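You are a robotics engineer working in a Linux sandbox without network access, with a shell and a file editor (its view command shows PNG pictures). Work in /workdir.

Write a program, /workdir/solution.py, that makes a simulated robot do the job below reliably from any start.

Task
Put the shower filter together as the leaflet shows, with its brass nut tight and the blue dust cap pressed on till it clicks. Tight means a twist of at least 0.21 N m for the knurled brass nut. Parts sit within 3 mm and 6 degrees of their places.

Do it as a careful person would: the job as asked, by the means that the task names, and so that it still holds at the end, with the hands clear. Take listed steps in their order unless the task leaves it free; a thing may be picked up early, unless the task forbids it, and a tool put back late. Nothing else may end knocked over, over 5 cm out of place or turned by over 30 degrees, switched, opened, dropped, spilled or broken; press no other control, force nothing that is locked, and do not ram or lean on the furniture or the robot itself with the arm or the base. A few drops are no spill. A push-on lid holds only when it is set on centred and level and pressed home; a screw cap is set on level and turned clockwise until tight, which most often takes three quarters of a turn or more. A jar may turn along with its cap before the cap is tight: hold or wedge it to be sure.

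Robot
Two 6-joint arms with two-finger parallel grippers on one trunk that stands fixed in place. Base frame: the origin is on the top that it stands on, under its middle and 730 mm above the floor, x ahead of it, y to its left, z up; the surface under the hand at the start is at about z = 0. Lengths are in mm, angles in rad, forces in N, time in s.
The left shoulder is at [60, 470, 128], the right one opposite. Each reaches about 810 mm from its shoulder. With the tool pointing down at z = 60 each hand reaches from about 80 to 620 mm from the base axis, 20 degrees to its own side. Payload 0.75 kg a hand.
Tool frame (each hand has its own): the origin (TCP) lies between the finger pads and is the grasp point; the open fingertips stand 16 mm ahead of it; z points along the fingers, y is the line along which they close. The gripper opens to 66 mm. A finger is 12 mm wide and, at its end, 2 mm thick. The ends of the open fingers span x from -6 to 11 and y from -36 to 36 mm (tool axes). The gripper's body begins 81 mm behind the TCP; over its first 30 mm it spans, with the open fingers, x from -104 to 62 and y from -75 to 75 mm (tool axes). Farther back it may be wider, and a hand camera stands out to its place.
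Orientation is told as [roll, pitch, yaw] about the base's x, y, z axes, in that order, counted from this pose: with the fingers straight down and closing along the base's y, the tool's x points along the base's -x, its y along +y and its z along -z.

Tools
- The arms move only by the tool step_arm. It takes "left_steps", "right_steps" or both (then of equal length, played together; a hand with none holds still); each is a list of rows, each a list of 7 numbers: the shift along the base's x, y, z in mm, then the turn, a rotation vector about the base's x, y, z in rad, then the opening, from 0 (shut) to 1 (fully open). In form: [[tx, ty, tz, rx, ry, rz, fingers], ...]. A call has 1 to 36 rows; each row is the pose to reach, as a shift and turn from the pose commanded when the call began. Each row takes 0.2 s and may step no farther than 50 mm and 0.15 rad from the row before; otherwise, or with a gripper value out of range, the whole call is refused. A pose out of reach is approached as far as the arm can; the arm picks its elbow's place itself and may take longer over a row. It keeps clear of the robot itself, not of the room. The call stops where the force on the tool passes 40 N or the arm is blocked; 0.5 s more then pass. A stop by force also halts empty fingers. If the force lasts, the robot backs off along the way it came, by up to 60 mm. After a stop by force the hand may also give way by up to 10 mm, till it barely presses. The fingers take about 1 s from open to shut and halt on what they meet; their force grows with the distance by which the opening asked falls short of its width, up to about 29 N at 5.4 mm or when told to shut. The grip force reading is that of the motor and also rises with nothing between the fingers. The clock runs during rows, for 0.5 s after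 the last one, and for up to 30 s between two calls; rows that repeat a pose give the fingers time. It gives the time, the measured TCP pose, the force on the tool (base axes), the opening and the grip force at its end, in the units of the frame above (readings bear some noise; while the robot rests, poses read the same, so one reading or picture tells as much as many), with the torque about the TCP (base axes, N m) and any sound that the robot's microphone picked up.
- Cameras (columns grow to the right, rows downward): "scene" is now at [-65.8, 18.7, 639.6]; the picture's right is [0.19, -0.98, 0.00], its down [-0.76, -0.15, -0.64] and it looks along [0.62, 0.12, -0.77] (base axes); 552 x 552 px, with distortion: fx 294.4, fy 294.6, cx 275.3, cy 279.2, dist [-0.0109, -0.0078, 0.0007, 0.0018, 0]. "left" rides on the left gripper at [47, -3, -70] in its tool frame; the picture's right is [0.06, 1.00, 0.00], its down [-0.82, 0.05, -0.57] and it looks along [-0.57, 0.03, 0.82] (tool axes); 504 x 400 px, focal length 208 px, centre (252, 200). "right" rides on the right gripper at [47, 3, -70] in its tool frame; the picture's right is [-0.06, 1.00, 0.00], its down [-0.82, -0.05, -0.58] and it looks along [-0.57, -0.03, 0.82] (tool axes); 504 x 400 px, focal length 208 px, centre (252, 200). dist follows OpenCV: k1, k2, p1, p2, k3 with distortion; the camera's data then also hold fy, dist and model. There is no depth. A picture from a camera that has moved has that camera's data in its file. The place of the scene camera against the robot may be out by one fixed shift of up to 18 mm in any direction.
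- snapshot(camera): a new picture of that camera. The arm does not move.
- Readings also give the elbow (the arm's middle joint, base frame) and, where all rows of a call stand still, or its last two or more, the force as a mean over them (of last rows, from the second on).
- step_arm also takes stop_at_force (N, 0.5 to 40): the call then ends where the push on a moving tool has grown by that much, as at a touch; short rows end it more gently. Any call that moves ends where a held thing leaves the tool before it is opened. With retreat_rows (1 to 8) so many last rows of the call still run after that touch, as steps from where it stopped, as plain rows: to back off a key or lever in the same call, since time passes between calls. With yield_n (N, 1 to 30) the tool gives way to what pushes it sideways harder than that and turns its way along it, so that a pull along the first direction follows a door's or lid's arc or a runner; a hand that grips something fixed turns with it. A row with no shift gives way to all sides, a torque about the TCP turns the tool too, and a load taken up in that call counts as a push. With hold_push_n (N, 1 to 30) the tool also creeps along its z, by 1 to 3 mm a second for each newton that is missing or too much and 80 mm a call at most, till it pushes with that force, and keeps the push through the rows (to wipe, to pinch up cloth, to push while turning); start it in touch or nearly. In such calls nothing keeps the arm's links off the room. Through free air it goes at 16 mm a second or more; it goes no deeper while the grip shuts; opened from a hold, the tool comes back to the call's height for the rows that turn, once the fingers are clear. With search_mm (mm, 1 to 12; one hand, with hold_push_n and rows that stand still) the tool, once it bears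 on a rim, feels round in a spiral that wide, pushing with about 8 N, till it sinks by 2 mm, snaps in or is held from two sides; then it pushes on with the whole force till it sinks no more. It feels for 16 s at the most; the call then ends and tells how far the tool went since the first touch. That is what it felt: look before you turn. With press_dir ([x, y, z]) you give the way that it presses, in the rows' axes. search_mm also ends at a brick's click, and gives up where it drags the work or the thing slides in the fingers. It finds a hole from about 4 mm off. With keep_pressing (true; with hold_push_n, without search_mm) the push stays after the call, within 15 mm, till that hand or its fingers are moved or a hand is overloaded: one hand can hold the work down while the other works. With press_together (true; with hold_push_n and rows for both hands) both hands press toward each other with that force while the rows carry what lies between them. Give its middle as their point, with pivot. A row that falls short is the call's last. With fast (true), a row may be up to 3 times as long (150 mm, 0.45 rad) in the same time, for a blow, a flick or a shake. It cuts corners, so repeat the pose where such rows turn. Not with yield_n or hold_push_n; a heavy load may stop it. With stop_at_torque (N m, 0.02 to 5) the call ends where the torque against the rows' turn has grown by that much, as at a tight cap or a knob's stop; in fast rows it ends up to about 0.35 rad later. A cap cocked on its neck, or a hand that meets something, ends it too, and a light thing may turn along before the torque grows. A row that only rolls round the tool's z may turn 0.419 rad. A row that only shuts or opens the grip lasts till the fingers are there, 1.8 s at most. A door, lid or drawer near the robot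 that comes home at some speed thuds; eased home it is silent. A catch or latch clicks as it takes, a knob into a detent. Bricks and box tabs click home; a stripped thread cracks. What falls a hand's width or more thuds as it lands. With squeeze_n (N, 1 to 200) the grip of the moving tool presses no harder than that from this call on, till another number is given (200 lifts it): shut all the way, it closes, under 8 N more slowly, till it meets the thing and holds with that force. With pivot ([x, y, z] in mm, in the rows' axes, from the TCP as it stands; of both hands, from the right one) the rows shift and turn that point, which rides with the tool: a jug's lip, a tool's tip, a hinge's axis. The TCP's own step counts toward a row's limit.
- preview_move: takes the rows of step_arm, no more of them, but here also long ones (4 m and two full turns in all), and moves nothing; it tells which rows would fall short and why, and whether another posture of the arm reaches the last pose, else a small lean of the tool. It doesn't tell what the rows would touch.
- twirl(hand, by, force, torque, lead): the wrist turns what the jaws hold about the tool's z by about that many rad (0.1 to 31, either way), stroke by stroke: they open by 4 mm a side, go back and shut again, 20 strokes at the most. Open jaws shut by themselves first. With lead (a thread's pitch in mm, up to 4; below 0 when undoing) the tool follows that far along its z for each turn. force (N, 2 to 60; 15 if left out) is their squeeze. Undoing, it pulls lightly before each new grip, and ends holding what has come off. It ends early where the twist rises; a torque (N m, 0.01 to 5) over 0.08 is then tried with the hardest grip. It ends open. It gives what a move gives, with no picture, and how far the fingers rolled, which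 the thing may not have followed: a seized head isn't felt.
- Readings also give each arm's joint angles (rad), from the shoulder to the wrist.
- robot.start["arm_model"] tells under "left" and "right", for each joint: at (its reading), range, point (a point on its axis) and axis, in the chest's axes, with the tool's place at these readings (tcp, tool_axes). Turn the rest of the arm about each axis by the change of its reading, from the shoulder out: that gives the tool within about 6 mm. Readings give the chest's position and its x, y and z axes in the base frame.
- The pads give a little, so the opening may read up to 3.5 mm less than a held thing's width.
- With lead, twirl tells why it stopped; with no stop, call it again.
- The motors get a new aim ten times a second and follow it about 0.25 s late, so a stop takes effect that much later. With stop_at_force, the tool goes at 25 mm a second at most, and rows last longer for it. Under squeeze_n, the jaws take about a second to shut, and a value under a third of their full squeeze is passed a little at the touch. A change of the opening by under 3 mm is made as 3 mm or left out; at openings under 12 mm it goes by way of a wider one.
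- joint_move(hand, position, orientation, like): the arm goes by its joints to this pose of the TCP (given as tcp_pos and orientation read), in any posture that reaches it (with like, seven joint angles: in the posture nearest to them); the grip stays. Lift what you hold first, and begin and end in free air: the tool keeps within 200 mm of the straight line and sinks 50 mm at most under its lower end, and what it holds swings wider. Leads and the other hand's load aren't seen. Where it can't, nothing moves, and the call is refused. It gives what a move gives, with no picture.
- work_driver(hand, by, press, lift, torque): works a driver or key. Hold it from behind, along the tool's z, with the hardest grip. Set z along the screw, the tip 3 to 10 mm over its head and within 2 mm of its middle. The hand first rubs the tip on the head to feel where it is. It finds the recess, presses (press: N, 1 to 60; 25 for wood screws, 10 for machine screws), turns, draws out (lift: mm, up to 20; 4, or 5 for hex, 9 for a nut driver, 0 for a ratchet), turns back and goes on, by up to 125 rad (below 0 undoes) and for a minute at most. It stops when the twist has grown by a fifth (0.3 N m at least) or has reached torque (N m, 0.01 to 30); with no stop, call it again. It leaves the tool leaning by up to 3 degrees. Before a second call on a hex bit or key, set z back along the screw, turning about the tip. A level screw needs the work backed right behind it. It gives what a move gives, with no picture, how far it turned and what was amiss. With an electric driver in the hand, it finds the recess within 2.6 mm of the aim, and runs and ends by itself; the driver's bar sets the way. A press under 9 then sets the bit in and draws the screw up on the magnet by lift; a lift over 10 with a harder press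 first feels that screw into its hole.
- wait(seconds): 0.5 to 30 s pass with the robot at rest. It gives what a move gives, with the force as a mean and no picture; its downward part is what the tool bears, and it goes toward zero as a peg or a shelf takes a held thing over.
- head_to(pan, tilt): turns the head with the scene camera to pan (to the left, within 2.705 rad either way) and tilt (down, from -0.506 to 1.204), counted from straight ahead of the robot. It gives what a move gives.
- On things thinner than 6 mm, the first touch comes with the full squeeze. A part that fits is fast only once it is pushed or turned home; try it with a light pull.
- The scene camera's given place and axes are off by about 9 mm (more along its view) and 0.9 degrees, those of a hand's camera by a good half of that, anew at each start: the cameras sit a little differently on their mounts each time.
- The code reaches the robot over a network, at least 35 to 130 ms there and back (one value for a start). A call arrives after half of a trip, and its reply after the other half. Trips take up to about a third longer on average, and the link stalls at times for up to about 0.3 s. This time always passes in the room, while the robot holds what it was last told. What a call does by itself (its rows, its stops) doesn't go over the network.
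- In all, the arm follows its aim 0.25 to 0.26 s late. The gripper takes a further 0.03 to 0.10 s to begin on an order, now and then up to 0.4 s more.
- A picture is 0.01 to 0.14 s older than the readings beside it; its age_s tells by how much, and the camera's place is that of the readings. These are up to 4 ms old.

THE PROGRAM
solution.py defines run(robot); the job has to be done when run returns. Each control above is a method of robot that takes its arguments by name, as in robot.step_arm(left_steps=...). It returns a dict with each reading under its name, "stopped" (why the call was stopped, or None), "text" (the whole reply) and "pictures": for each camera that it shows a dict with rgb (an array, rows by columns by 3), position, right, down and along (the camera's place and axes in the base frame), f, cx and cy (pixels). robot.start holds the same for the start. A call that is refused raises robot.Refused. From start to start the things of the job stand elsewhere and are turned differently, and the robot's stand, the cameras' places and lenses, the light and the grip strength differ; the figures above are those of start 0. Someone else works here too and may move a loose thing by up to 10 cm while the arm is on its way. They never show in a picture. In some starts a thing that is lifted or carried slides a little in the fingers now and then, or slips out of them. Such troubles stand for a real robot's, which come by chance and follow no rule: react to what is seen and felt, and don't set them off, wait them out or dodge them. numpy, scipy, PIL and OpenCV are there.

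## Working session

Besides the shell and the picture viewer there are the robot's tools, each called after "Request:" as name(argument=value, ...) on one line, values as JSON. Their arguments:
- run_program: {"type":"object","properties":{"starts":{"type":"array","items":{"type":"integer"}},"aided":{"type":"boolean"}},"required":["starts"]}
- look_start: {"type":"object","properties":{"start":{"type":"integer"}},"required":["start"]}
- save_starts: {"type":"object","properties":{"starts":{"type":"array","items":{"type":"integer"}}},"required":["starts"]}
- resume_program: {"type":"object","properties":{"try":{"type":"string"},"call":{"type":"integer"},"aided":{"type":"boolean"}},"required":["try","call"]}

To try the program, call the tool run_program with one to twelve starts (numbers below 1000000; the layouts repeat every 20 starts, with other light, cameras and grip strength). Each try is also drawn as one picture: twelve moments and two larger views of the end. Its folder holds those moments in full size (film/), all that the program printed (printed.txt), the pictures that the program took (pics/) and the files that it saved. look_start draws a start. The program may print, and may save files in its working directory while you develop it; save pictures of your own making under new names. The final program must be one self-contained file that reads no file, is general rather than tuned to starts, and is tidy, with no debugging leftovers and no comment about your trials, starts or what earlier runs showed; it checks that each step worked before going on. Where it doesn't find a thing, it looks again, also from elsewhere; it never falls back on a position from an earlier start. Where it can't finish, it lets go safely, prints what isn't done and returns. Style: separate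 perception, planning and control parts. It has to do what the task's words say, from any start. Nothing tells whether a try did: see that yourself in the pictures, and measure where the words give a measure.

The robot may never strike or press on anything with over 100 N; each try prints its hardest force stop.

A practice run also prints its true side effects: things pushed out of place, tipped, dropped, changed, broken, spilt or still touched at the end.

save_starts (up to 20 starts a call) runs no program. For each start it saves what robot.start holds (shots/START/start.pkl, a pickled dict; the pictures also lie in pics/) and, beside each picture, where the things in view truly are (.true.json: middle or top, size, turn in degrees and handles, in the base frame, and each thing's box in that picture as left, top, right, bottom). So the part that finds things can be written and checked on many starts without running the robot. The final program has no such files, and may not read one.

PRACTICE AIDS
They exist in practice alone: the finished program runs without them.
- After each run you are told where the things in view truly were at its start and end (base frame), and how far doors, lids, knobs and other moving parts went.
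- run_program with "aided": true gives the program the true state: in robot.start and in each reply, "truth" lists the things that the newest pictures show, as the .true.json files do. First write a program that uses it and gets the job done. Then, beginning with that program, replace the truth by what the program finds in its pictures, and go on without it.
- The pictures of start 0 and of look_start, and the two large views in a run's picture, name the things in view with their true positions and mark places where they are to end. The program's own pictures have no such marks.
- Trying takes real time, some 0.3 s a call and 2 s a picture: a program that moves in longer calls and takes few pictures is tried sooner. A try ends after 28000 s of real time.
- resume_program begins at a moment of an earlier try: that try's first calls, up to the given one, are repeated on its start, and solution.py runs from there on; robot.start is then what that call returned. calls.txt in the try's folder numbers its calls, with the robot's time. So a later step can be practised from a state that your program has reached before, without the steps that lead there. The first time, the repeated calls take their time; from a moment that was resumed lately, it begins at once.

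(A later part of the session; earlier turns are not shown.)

Request:
run_program(starts=[1063,1064,1065,1066,1067,1070,1071,1072,1073,1074,1075,1076])

```text
start 1063: the program ran to its end; ended at 1130 s after 556 calls; force stops 0; side effects: none; picture: runs/033_start1063/film.png
truly, at the start (base frame, mm): filter base middle [145.0, 7.0, 83.0], turned 121.0 degrees; sieve disc middle [216.0, 204.0, 13.0], turned 106.0 degrees; white felt cartridge middle [141.0, 208.0, 20.0], turned -32.0 degrees; black carbon cartridge middle [151.0, 330.0, 20.0], turned 68.0 degrees; orange mineral cartridge middle [337.0, 260.0, 18.0], turned -97.0 degrees; clear filter sleeve middle [343.0, -380.0, 51.0], turned 19.0 degrees; chrome filter top middle [310.0, -165.0, 14.0], turned 32.0 degrees; knurled brass nut middle [112.0, -181.0, 6.0], turned 19.0 degrees; blue dust cap middle [184.0, -410.0, 8.0], turned 24.0 degrees; housing board middle [235.0, -280.0, 4.0], turned -90.0 degrees; shower filter leaflet middle [491.0, -9.0, 133.0], turned -97.0 degrees; cartridge board middle [235.0, 240.0, 4.0], turned -90.0 degrees
truly, at the end (base frame, mm): filter base middle [146.0, 6.0, 83.0], turned 119.0 degrees; sieve disc middle [147.0, 4.0, 44.0], turned 84.0 degrees; white felt cartridge middle [147.0, 4.0, 61.0], turned -31.0 degrees; black carbon cartridge middle [147.0, 4.0, 85.0], turned 127.0 degrees; orange mineral cartridge middle [147.0, 4.0, 109.0], turned -175.0 degrees; clear filter sleeve middle [147.0, 4.0, 81.0], turned 134.0 degrees; chrome filter top middle [147.0, 4.0, 132.0], turned 16.0 degrees; knurled brass nut middle [147.0, 4.0, 148.0], turned 5.0 degrees; blue dust cap middle [147.0, 4.0, 165.0], turned -23.0 degrees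; housing board middle [235.0, -280.0, 4.0], turned -90.0 degrees; cartridge board middle [235.0, 240.0, 4.0], turned -90.0 degrees
The nut is tight: it bore a twist of 0.40 N m.
The cap has clicked home.
107:left arm was stopped (out of reach) cpu 144

start 1064: the program ran to its end; ended at 1365 s after 748 calls; force stops 0; side effects: none; picture: runs/033_start1064/film.png
truly, at the start (base frame, mm): filter base middle [332.0, 15.0, 83.0], turned 123.0 degrees; sieve disc middle [362.0, 409.0, 11.0], turned 136.0 degrees; white felt cartridge middle [449.0, 294.0, 12.0], turned -35.0 degrees; black carbon cartridge middle [264.0, 406.0, 20.0], turned 6.0 degrees; orange mineral cartridge middle [333.0, 165.0, 12.0], turned -5.0 degrees; clear filter sleeve middle [382.0, -359.0, 51.0], turned -156.0 degrees; chrome filter top middle [391.0, -136.0, 18.0], turned 23.0 degrees; knurled brass nut middle [406.0, -275.0, 14.0], turned -153.0 degrees; blue dust cap middle [315.0, -324.0, 16.0], turned 172.0 degrees; housing board middle [334.0, -237.0, 4.0], turned -83.0 degrees; cartridge board middle [326.0, 308.0, 4.0], turned -95.0 degrees; shower filter leaflet middle [588.0, -20.0, 133.0], turned -92.0 degrees
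truly, at the end (base frame, mm): filter base middle [333.0, 15.0, 83.0], turned 123.0 degrees; sieve disc middle [335.0, 13.0, 44.0], turned -82.0 degrees; white felt cartridge middle [335.0, 12.0, 61.0], turned -69.0 degrees; black carbon cartridge middle [335.0, 13.0, 85.0], turned 51.0 degrees; orange mineral cartridge middle [335.0, 13.0, 109.0], turned -19.0 degrees; clear filter sleeve middle [335.0, 13.0, 81.0], turned -93.0 degrees; chrome filter top middle [335.0, 13.0, 132.0], turned 27.0 degrees; knurled brass nut middle [335.0, 13.0, 148.0], turned -126.0 degrees; blue dust cap middle [335.0, 13.0, 165.0], turned -129.0 degrees; cartridge board middle [326.0, 308.0, 4.0], turned -95.0 degrees; housing board middle [334.0, -237.0, 4.0], turned -83.0 degrees
The nut is tight: it bore a twist of 0.37 N m.
The cap has clicked home.
276:clear sleeve doesn't slide on cpu 166

start 1065: the program ran to its end; ended at 1094 s after 517 calls; force stops 0; side effects: none; picture: runs/033_start1065/film.png
truly, at the start (base frame, mm): filter base middle [315.0, 119.0, 83.0], turned -77.0 degrees; sieve disc middle [257.0, 444.0, 11.0], turned 124.0 degrees; white felt cartridge middle [359.0, 282.0, 20.0], turned 53.0 degrees; black carbon cartridge middle [263.0, 367.0, 20.0], turned -36.0 degrees; orange mineral cartridge middle [264.0, 237.0, 18.0], turned -43.0 degrees; clear filter sleeve middle [400.0, -275.0, 51.0], turned 77.0 degrees; chrome filter top middle [390.0, -57.0, 14.0], turned -156.0 degrees; knurled brass nut middle [278.0, -298.0, 6.0], turned -20.0 degrees; blue dust cap middle [118.0, -260.0, 8.0], turned -142.0 degrees; cartridge board middle [285.0, 340.0, 4.0], turned -90.0 degrees; housing board middle [284.0, -161.0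, 4.0], turned -93.0 degrees; shower filter leaflet middle [545.0, 102.0, 133.0], turned -89.0 degrees
truly, at the end (base frame, mm): filter base middle [315.0, 119.0, 83.0], turned -77.0 degrees; sieve disc middle [314.0, 122.0, 44.0], turned 178.0 degrees; white felt cartridge middle [314.0, 122.0, 61.0], turned 32.0 degrees; black carbon cartridge middle [314.0, 121.0, 85.0], turned -65.0 degrees; orange mineral cartridge middle [314.0, 121.0, 109.0], turned 0.0 degrees; clear filter sleeve middle [314.0, 123.0, 81.0], turned 162.0 degrees; chrome filter top middle [313.0, 123.0, 132.0], turned -143.0 degrees; knurled brass nut middle [314.0, 122.0, 148.0], turned -128.0 degrees; blue dust cap middle [314.0, 122.0, 165.0], turned 94.0 degrees; cartridge board middle [285.0, 340.0, 4.0], turned -90.0 degrees; housing board middle [284.0, -161.0, 4.0], turned -93.0 degrees
The nut is tight: it bore a twist of 0.41 N m.
The cap has clicked home.
24:sieve disc lies otherwise than it seemed 27:" 30:" cpu 128

start 1066: the program ran to its end; ended at 1164 s after 569 calls; force stops 0; side effects: none; picture: runs/033_start1066/film.png
truly, at the start (base frame, mm): filter base middle [262.0, 55.0, 83.0], turned 61.0 degrees; sieve disc middle [283.0, 348.0, 13.0], turned -97.0 degrees; white felt cartridge middle [137.0, 230.0, 20.0], turned -7.0 degrees; black carbon cartridge middle [258.0, 411.0, 18.0], turned -140.0 degrees; orange mineral cartridge middle [331.0, 202.0, 17.0], turned 89.0 degrees; clear filter sleeve middle [347.0, -310.0, 55.0], turned 9.0 degrees; chrome filter top middle [280.0, -169.0, 18.0], turned 167.0 degrees; knurled brass nut middle [204.0, -197.0, 14.0], turned 63.0 degrees; blue dust cap middle [111.0, -250.0,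 8.0], turned -6.0 degrees; shower filter leaflet middle [503.0, 42.0, 133.0], turned -90.0 degrees; housing board middle [264.0, -260.0, 4.0], turned -88.0 degrees; cartridge board middle [233.0, 308.0, 4.0], turned -97.0 degrees
truly, at the end (base frame, mm): filter base middle [262.0, 56.0, 83.0], turned 61.0 degrees; sieve disc middle [261.0, 52.0, 44.0], turned -143.0 degrees; white felt cartridge middle [260.0, 53.0, 61.0], turned 16.0 degrees; black carbon cartridge middle [261.0, 53.0, 85.0], turned 79.0 degrees; orange mineral cartridge middle [261.0, 53.0, 109.0], turned 75.0 degrees; clear filter sleeve middle [261.0, 52.0, 81.0], turned 39.0 degrees; chrome filter top middle [260.0, 52.0, 132.0], turned 177.0 degrees; knurled brass nut middle [261.0, 53.0, 148.0], turned 51.0 degrees; blue dust cap middle [261.0, 53.0, 165.0], turned 17.0 degrees; cartridge board middle [233.0, 308.0, 4.0], turned -97.0 degrees; housing board middle [264.0, -260.0, 4.0], turned -88.0 degrees
The nut is tight: it bore a twist of 0.41 N m.
The cap has clicked home.
516:blue cap lies otherwise than it seemed cpu 150

start 1067: the program ran to its end; ended at 1066 s after 520 calls; force stops 0; side effects: none; picture: runs/033_start1067/film.png
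truly, at the start (base frame, mm): filter base middle [298.0, -60.0, 83.0], turned -12.0 degrees; sieve disc middle [297.0, 305.0, 5.0], turned -175.0 degrees; white felt cartridge middle [330.0, 64.0, 18.0], turned -134.0 degrees; black carbon cartridge middle [328.0, 210.0, 20.0], turned -124.0 degrees; orange mineral cartridge middle [430.0, 203.0, 19.0], turned -132.0 degrees; clear filter sleeve middle [381.0, -430.0, 55.0], turned 92.0 degrees; chrome filter top middle [406.0, -247.0, 18.0], turned 23.0 degrees; knurled brass nut middle [311.0, -291.0, 14.0], turned -60.0 degrees; blue dust cap middle [199.0, -413.0, 8.0], turned -17.0 degrees; cartridge board middle [334.0, 167.0, 4.0], turned -82.0 degrees; housing board middle [364.0, -330.0, 4.0], turned -102.0 degrees; shower filter leaflet middle [596.0, -83.0, 133.0], turned -92.0 degrees
truly, at the end (base frame, mm): filter base middle [299.0, -60.0, 83.0], turned -12.0 degrees; sieve disc middle [297.0, -59.0, 44.0], turned -168.0 degrees; white felt cartridge middle [297.0, -59.0, 61.0], turned -172.0 degrees; black carbon cartridge middle [296.0, -60.0, 85.0], turned -116.0 degrees; orange mineral cartridge middle [296.0, -60.0, 109.0], turned 141.0 degrees; clear filter sleeve middle [296.0, -60.0, 81.0], turned 157.0 degrees; chrome filter top middle [297.0, -59.0, 132.0], turned 91.0 degrees; knurled brass nut middle [297.0, -59.0, 148.0], turned -75.0 degrees; blue dust cap middle [297.0, -59.0, 165.0], turned 99.0 degrees; housing board middle [364.0, -330.0, 4.0], turned -102.0 degrees; cartridge board middle [334.0, 167.0, 4.0], turned -82.0 degrees
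The nut is tight: it bore a twist of 0.40 N m.
The cap has clicked home.
cpu 136

start 1070: the program ran to its end; ended at 1039 s after 507 calls; force stops 0; side effects: none; picture: runs/033_start1070/film.png
truly, at the start (base frame, mm): filter base middle [243.0, 132.0, 83.0], turned 4.0 degrees; sieve disc middle [263.0, 319.0, 13.0], turned -147.0 degrees; white felt cartridge middle [328.0, 226.0, 16.0], turned 151.0 degrees; black carbon cartridge middle [224.0, 458.0, 12.0], turned -29.0 degrees; orange mineral cartridge middle [409.0, 284.0, 12.0], turned 83.0 degrees; clear filter sleeve middle [231.0, -113.0, 55.0], turned 83.0 degrees; chrome filter top middle [410.0, -188.0, 15.0], turned 106.0 degrees; knurled brass nut middle [345.0, -147.0, 14.0], turned -30.0 degrees; blue dust cap middle [175.0, -198.0, 8.0], turned -12.0 degrees; housing board middle [303.0, -183.0, 4.0], turned -88.0 degrees; cartridge board middle [285.0, 340.0, 4.0], turned -90.0 degrees; shower filter leaflet middle [557.0, 130.0, 133.0], turned -90.0 degrees
truly, at the end (base frame, mm): filter base middle [166.0, 84.0, 83.0], turned 5.0 degrees; sieve disc middle [163.0, 84.0, 44.0], turned -170.0 degrees; white felt cartridge middle [163.0, 84.0, 61.0], turned 167.0 degrees; black carbon cartridge middle [162.0, 84.0, 85.0], turned -175.0 degrees; orange mineral cartridge middle [162.0, 84.0, 109.0], turned 52.0 degrees; clear filter sleeve middle [163.0, 84.0, 81.0], turned 94.0 degrees; chrome filter top middle [163.0, 84.0, 132.0], turned -176.0 degrees; knurled brass nut middle [163.0, 84.0, 148.0], turned -28.0 degrees; blue dust cap middle [163.0, 84.0, 165.0], turned -3.0 degrees; cartridge board middle [285.0, 340.0, 4.0], turned -90.0 degrees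; housing board middle [303.0, -183.0, 4.0], turned -88.0 degrees
The nut is tight: it bore a twist of 0.37 N m.
The cap has clicked home.
cpu 117

start 1071: the program ran to its end; ended at 1094 s after 540 calls; force stops 0; side effects: none; picture: runs/033_start1071/film.png
truly, at the start (base frame, mm): filter base middle [389.0, 66.0, 83.0], turned -128.0 degrees; sieve disc middle [383.0, 365.0, 13.0], turned -58.0 degrees; white felt cartridge middle [348.0, 220.0, 17.0], turned -14.0 degrees; black carbon cartridge middle [303.0, 406.0, 20.0], turned -135.0 degrees; orange mineral cartridge middle [239.0, 227.0, 16.0], turned 98.0 degrees; clear filter sleeve middle [400.0, -362.0, 51.0], turned -173.0 degrees; chrome filter top middle [223.0, -158.0, 10.0], turned 28.0 degrees; knurled brass nut middle [435.0, -111.0, 6.0], turned -109.0 degrees; blue dust cap middle [252.0, -229.0, 16.0], turned 56.0 degrees; cartridge board middle [315.0, 333.0, 4.0], turned -95.0 degrees; housing board middle [345.0, -240.0, 4.0], turned -93.0 degrees; shower filter leaflet middle [592.0, 38.0, 133.0], turned -83.0 degrees
truly, at the end (base frame, mm): filter base middle [389.0, 67.0, 83.0], turned -128.0 degrees; sieve disc middle [391.0, 69.0, 44.0], turned -94.0 degrees; white felt cartridge middle [391.0, 69.0, 61.0], turned 28.0 degrees; black carbon cartridge middle [390.0, 69.0, 85.0], turned -168.0 degrees; orange mineral cartridge middle [391.0, 69.0, 109.0], turned 138.0 degrees; clear filter sleeve middle [391.0, 69.0, 81.0], turned -8.0 degrees; chrome filter top middle [391.0, 70.0, 132.0], turned 24.0 degrees; knurled brass nut middle [390.0, 69.0, 148.0], turned -114.0 degrees; blue dust cap middle [390.0, 69.0, 165.0], turned -172.0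 degrees; cartridge board middle [315.0, 333.0, 4.0], turned -95.0 degrees; housing board middle [345.0, -240.0, 4.0], turned -93.0 degrees
The nut is tight: it bore a twist of 0.35 N m.
The cap has clicked home.
cpu 126

start 1072: the program ran to its end; ended at 1128 s after 564 calls; force stops 0; side effects: none; picture: runs/033_start1072/film.png
truly, at the start (base frame, mm): filter base middle [330.0, 117.0, 83.0], turned 78.0 degrees; sieve disc middle [343.0, 445.0, 13.0], turned 118.0 degrees; white felt cartridge middle [191.0, 397.0, 18.0], turned 33.0 degrees; black carbon cartridge middle [314.0, 365.0, 20.0], turned -103.0 degrees; orange mineral cartridge middle [347.0, 262.0, 19.0], turned 93.0 degrees; clear filter sleeve middle [222.0, -74.0, 51.0], turned 126.0 degrees; chrome filter top middle [382.0, -112.0, 18.0], turned 49.0 degrees; knurled brass nut middle [378.0, -235.0, 14.0], turned -61.0 degrees; blue dust cap middle [259.0, -197.0, 16.0], turned -21.0 degrees; housing board middle [313.0, -178.0, 4.0], turned -79.0 degrees; cartridge board middle [292.0, 364.0, 4.0], turned -91.0 degrees; shower filter leaflet middle [557.0, 107.0, 133.0], turned -94.0 degrees
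truly, at the end (base frame, mm): filter base middle [329.0, 118.0, 83.0], turned 79.0 degrees; sieve disc middle [329.0, 115.0, 44.0], turned 65.0 degrees; white felt cartridge middle [329.0, 116.0, 61.0], turned 95.0 degrees; black carbon cartridge middle [329.0, 116.0, 85.0], turned -128.0 degrees; orange mineral cartridge middle [329.0, 116.0, 109.0], turned 99.0 degrees; clear filter sleeve middle [329.0, 116.0, 81.0], turned 146.0 degrees; chrome filter top middle [328.0, 116.0, 132.0], turned 59.0 degrees; knurled brass nut middle [329.0, 115.0, 148.0], turned 159.0 degrees; blue dust cap middle [329.0, 115.0, 165.0], turned -133.0 degrees; cartridge board middle [292.0, 364.0, 4.0], turned -91.0 degrees; housing board middle [313.0, -178.0, 4.0], turned -79.0 degrees
The nut is tight: it bore a twist of 0.40 N m.
The cap has clicked home.
71:white cartridge lies otherwise than it seemed cpu 136

start 1073: the program ran to its end; ended at 978 s after 480 calls; force stops 0; side effects: none; picture: runs/033_start1073/film.png
truly, at the start (base frame, mm): filter base middle [215.0, 108.0, 83.0], turned 60.0 degrees; sieve disc middle [324.0, 438.0, 12.0], turned 96.0 degrees; white felt cartridge middle [272.0, 237.0, 18.0], turned 28.0 degrees; black carbon cartridge middle [210.0, 389.0, 20.0], turned 115.0 degrees; orange mineral cartridge middle [184.0, 225.0, 12.0], turned -146.0 degrees; clear filter sleeve middle [257.0, -99.0, 55.0], turned -92.0 degrees; chrome filter top middle [369.0, -147.0, 18.0], turned 178.0 degrees; knurled brass nut middle [408.0, -237.0, 6.0], turned 164.0 degrees; blue dust cap middle [215.0, -269.0, 16.0], turned -176.0 degrees; housing board middle [285.0, -180.0, 4.0], turned -90.0 degrees; cartridge board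 middle [291.0, 341.0, 4.0], turned -91.0 degrees; shower filter leaflet middle [567.0, 117.0, 133.0], turned -91.0 degrees
truly, at the end (base frame, mm): filter base middle [216.0, 110.0, 83.0], turned 60.0 degrees; sieve disc middle [216.0, 108.0, 44.0], turned -71.0 degrees; white felt cartridge middle [216.0, 108.0, 61.0], turned 46.0 degrees; black carbon cartridge middle [215.0, 107.0, 85.0], turned 117.0 degrees; orange mineral cartridge middle [216.0, 107.0, 109.0], turned -108.0 degrees; clear filter sleeve middle [215.0, 108.0, 81.0], turned -92.0 degrees; chrome filter top middle [215.0, 108.0, 132.0], turned -176.0 degrees; knurled brass nut middle [215.0, 108.0, 148.0], turned 61.0 degrees; blue dust cap middle [215.0, 108.0, 165.0], turned 75.0 degrees; cartridge board middle [291.0, 341.0, 4.0], turned -91.0 degrees; housing board middle [285.0, -180.0, 4.0], turned -90.0 degrees
The nut is tight: it bore a twist of 0.43 N m.
The cap has clicked home.
cpu 122

start 1074: the program ran to its end; ended at 1055 s after 543 calls; force stops 0; side effects: none; picture: runs/033_start1074/film.png
truly, at the start (base frame, mm): filter base middle [266.0, 47.0, 83.0], turned -63.0 degrees; sieve disc middle [334.0, 383.0, 13.0], turned -159.0 degrees; white felt cartridge middle [261.0, 224.0, 12.0], turned -28.0 degrees; black carbon cartridge middle [252.0, 410.0, 20.0], turned 62.0 degrees; orange mineral cartridge middle [164.0, 237.0, 12.0], turned 111.0 degrees; clear filter sleeve middle [306.0, -273.0, 55.0], turned 153.0 degrees; chrome filter top middle [340.0, -135.0, 18.0], turned -47.0 degrees; knurled brass nut middle [260.0, -135.0, 14.0], turned 162.0 degrees; blue dust cap middle [209.0, -201.0, 16.0], turned 90.0 degrees;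 housing board middle [283.0, -195.0, 4.0], turned -86.0 degrees; shower filter leaflet middle [548.0, 13.0, 133.0], turned -96.0 degrees; cartridge board middle [283.0, 389.0, 4.0], turned -109.0 degrees
truly, at the end (base frame, mm): filter base middle [267.0, 48.0, 83.0], turned -63.0 degrees; sieve disc middle [266.0, 50.0, 44.0], turned 156.0 degrees; white felt cartridge middle [266.0, 50.0, 61.0], turned -51.0 degrees; black carbon cartridge middle [266.0, 50.0, 85.0], turned 12.0 degrees; orange mineral cartridge middle [266.0, 51.0, 109.0], turned 121.0 degrees; clear filter sleeve middle [266.0, 50.0, 81.0], turned 174.0 degrees; chrome filter top middle [266.0, 51.0, 132.0], turned -38.0 degrees; knurled brass nut middle [266.0, 50.0, 148.0], turned 153.0 degrees; blue dust cap middle [266.0, 50.0, 165.0], turned 94.0 degrees; cartridge board middle [283.0, 389.0, 4.0], turned -109.0 degrees; housing board middle [283.0, -195.0, 4.0], turned -86.0 degrees
The nut is tight: it bore a twist of 0.41 N m.
The cap has clicked home.
cpu 137

start 1075: the program ran to its end; ended at 1014 s after 498 calls; force stops 0; side effects: none; picture: runs/033_start1075/film.png
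truly, at the start (base frame, mm): filter base middle [250.0, -16.0, 83.0], turned -101.0 degrees; sieve disc middle [393.0, 352.0, 13.0], turned 15.0 degrees; white felt cartridge middle [354.0, 235.0, 19.0], turned 33.0 degrees; black carbon cartridge middle [263.0, 448.0, 12.0], turned -56.0 degrees; orange mineral cartridge middle [449.0, 266.0, 19.0], turned -106.0 degrees; clear filter sleeve middle [354.0, -290.0, 55.0], turned -37.0 degrees; chrome filter top middle [270.0, -157.0, 18.0], turned 5.0 degrees; knurled brass nut middle [422.0, -61.0, 6.0], turned -40.0 degrees; blue dust cap middle [154.0, -277.0, 8.0], turned 165.0 degrees; housing board middle [338.0, -205.0, 4.0], turned -97.0 degrees; cartridge board middle [340.0, 334.0, 4.0], turned -83.0 degrees; shower filter leaflet middle [607.0, 15.0, 133.0], turned -90.0 degrees
truly, at the end (base frame, mm): filter base middle [251.0, -17.0, 83.0], turned -101.0 degrees; sieve disc middle [252.0, -13.0, 44.0], turned -35.0 degrees; white felt cartridge middle [252.0, -13.0, 61.0], turned 50.0 degrees; black carbon cartridge middle [252.0, -14.0, 85.0], turned 21.0 degrees; orange mineral cartridge middle [252.0, -13.0, 109.0], turned 174.0 degrees; clear filter sleeve middle [252.0, -15.0, 81.0], turned -6.0 degrees; chrome filter top middle [252.0, -15.0, 132.0], turned 77.0 degrees; knurled brass nut middle [252.0, -14.0, 148.0], turned -22.0 degrees; blue dust cap middle [252.0, -14.0, 165.0], turned 156.0 degrees; cartridge board middle [340.0, 334.0, 4.0], turned -83.0 degrees; housing board middle [338.0, -205.0, 4.0], turned -97.0 degrees
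The nut is tight: it bore a twist of 0.41 N m.
The cap has clicked home.
cpu 126

start 1076: the program ran to its end; ended at 1305 s after 666 calls; force stops 0; side effects: none; picture: runs/033_start1076/film.png
truly, at the start (base frame, mm): filter base middle [249.0, -51.0, 83.0], turned 111.0 degrees; sieve disc middle [275.0, 328.0, 13.0], turned 45.0 degrees; white felt cartridge middle [356.0, 268.0, 20.0], turned -102.0 degrees; black carbon cartridge middle [167.0, 272.0, 20.0], turned 3.0 degrees; orange mineral cartridge middle [295.0, 184.0, 20.0], turned -176.0 degrees; clear filter sleeve middle [248.0, -352.0, 51.0], turned -87.0 degrees; chrome filter top middle [359.0, -167.0, 16.0], turned -93.0 degrees; knurled brass nut middle [114.0, -137.0, 6.0], turned 74.0 degrees; blue dust cap middle [98.0, -248.0, 8.0], turned -103.0 degrees; shower filter leaflet middle [515.0, 6.0, 133.0], turned -88.0 degrees; housing board middle [252.0, -229.0, 4.0], turned -94.0 degrees; cartridge board middle [262.0, 257.0, 4.0], turned -76.0 degrees
truly, at the end (base frame, mm): filter base middle [249.0, -48.0, 83.0], turned 109.0 degrees; sieve disc middle [250.0, -51.0, 44.0], turned 0.0 degrees; white felt cartridge middle [250.0, -51.0, 61.0], turned -149.0 degrees; black carbon cartridge middle [251.0, -51.0, 85.0], turned 6.0 degrees; orange mineral cartridge middle [250.0, -51.0, 109.0], turned 46.0 degrees; clear filter sleeve middle [250.0, -51.0, 81.0], turned -39.0 degrees; chrome filter top middle [250.0, -52.0, 132.0], turned -177.0 degrees; knurled brass nut middle [250.0, -51.0, 148.0], turned 20.0 degrees; blue dust cap middle [250.0, -51.0, 165.0], turned -136.0 degrees; cartridge board middle [263.0, 257.0, 4.0], turned -76.0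 degrees; housing board middle [252.0, -229.0, 4.0], turned -94.0 degrees
The nut is tight: it bore a twist of 0.38 N m.
The cap has clicked home.
200:orange cartridge slipped out of the left hand cpu 184
```

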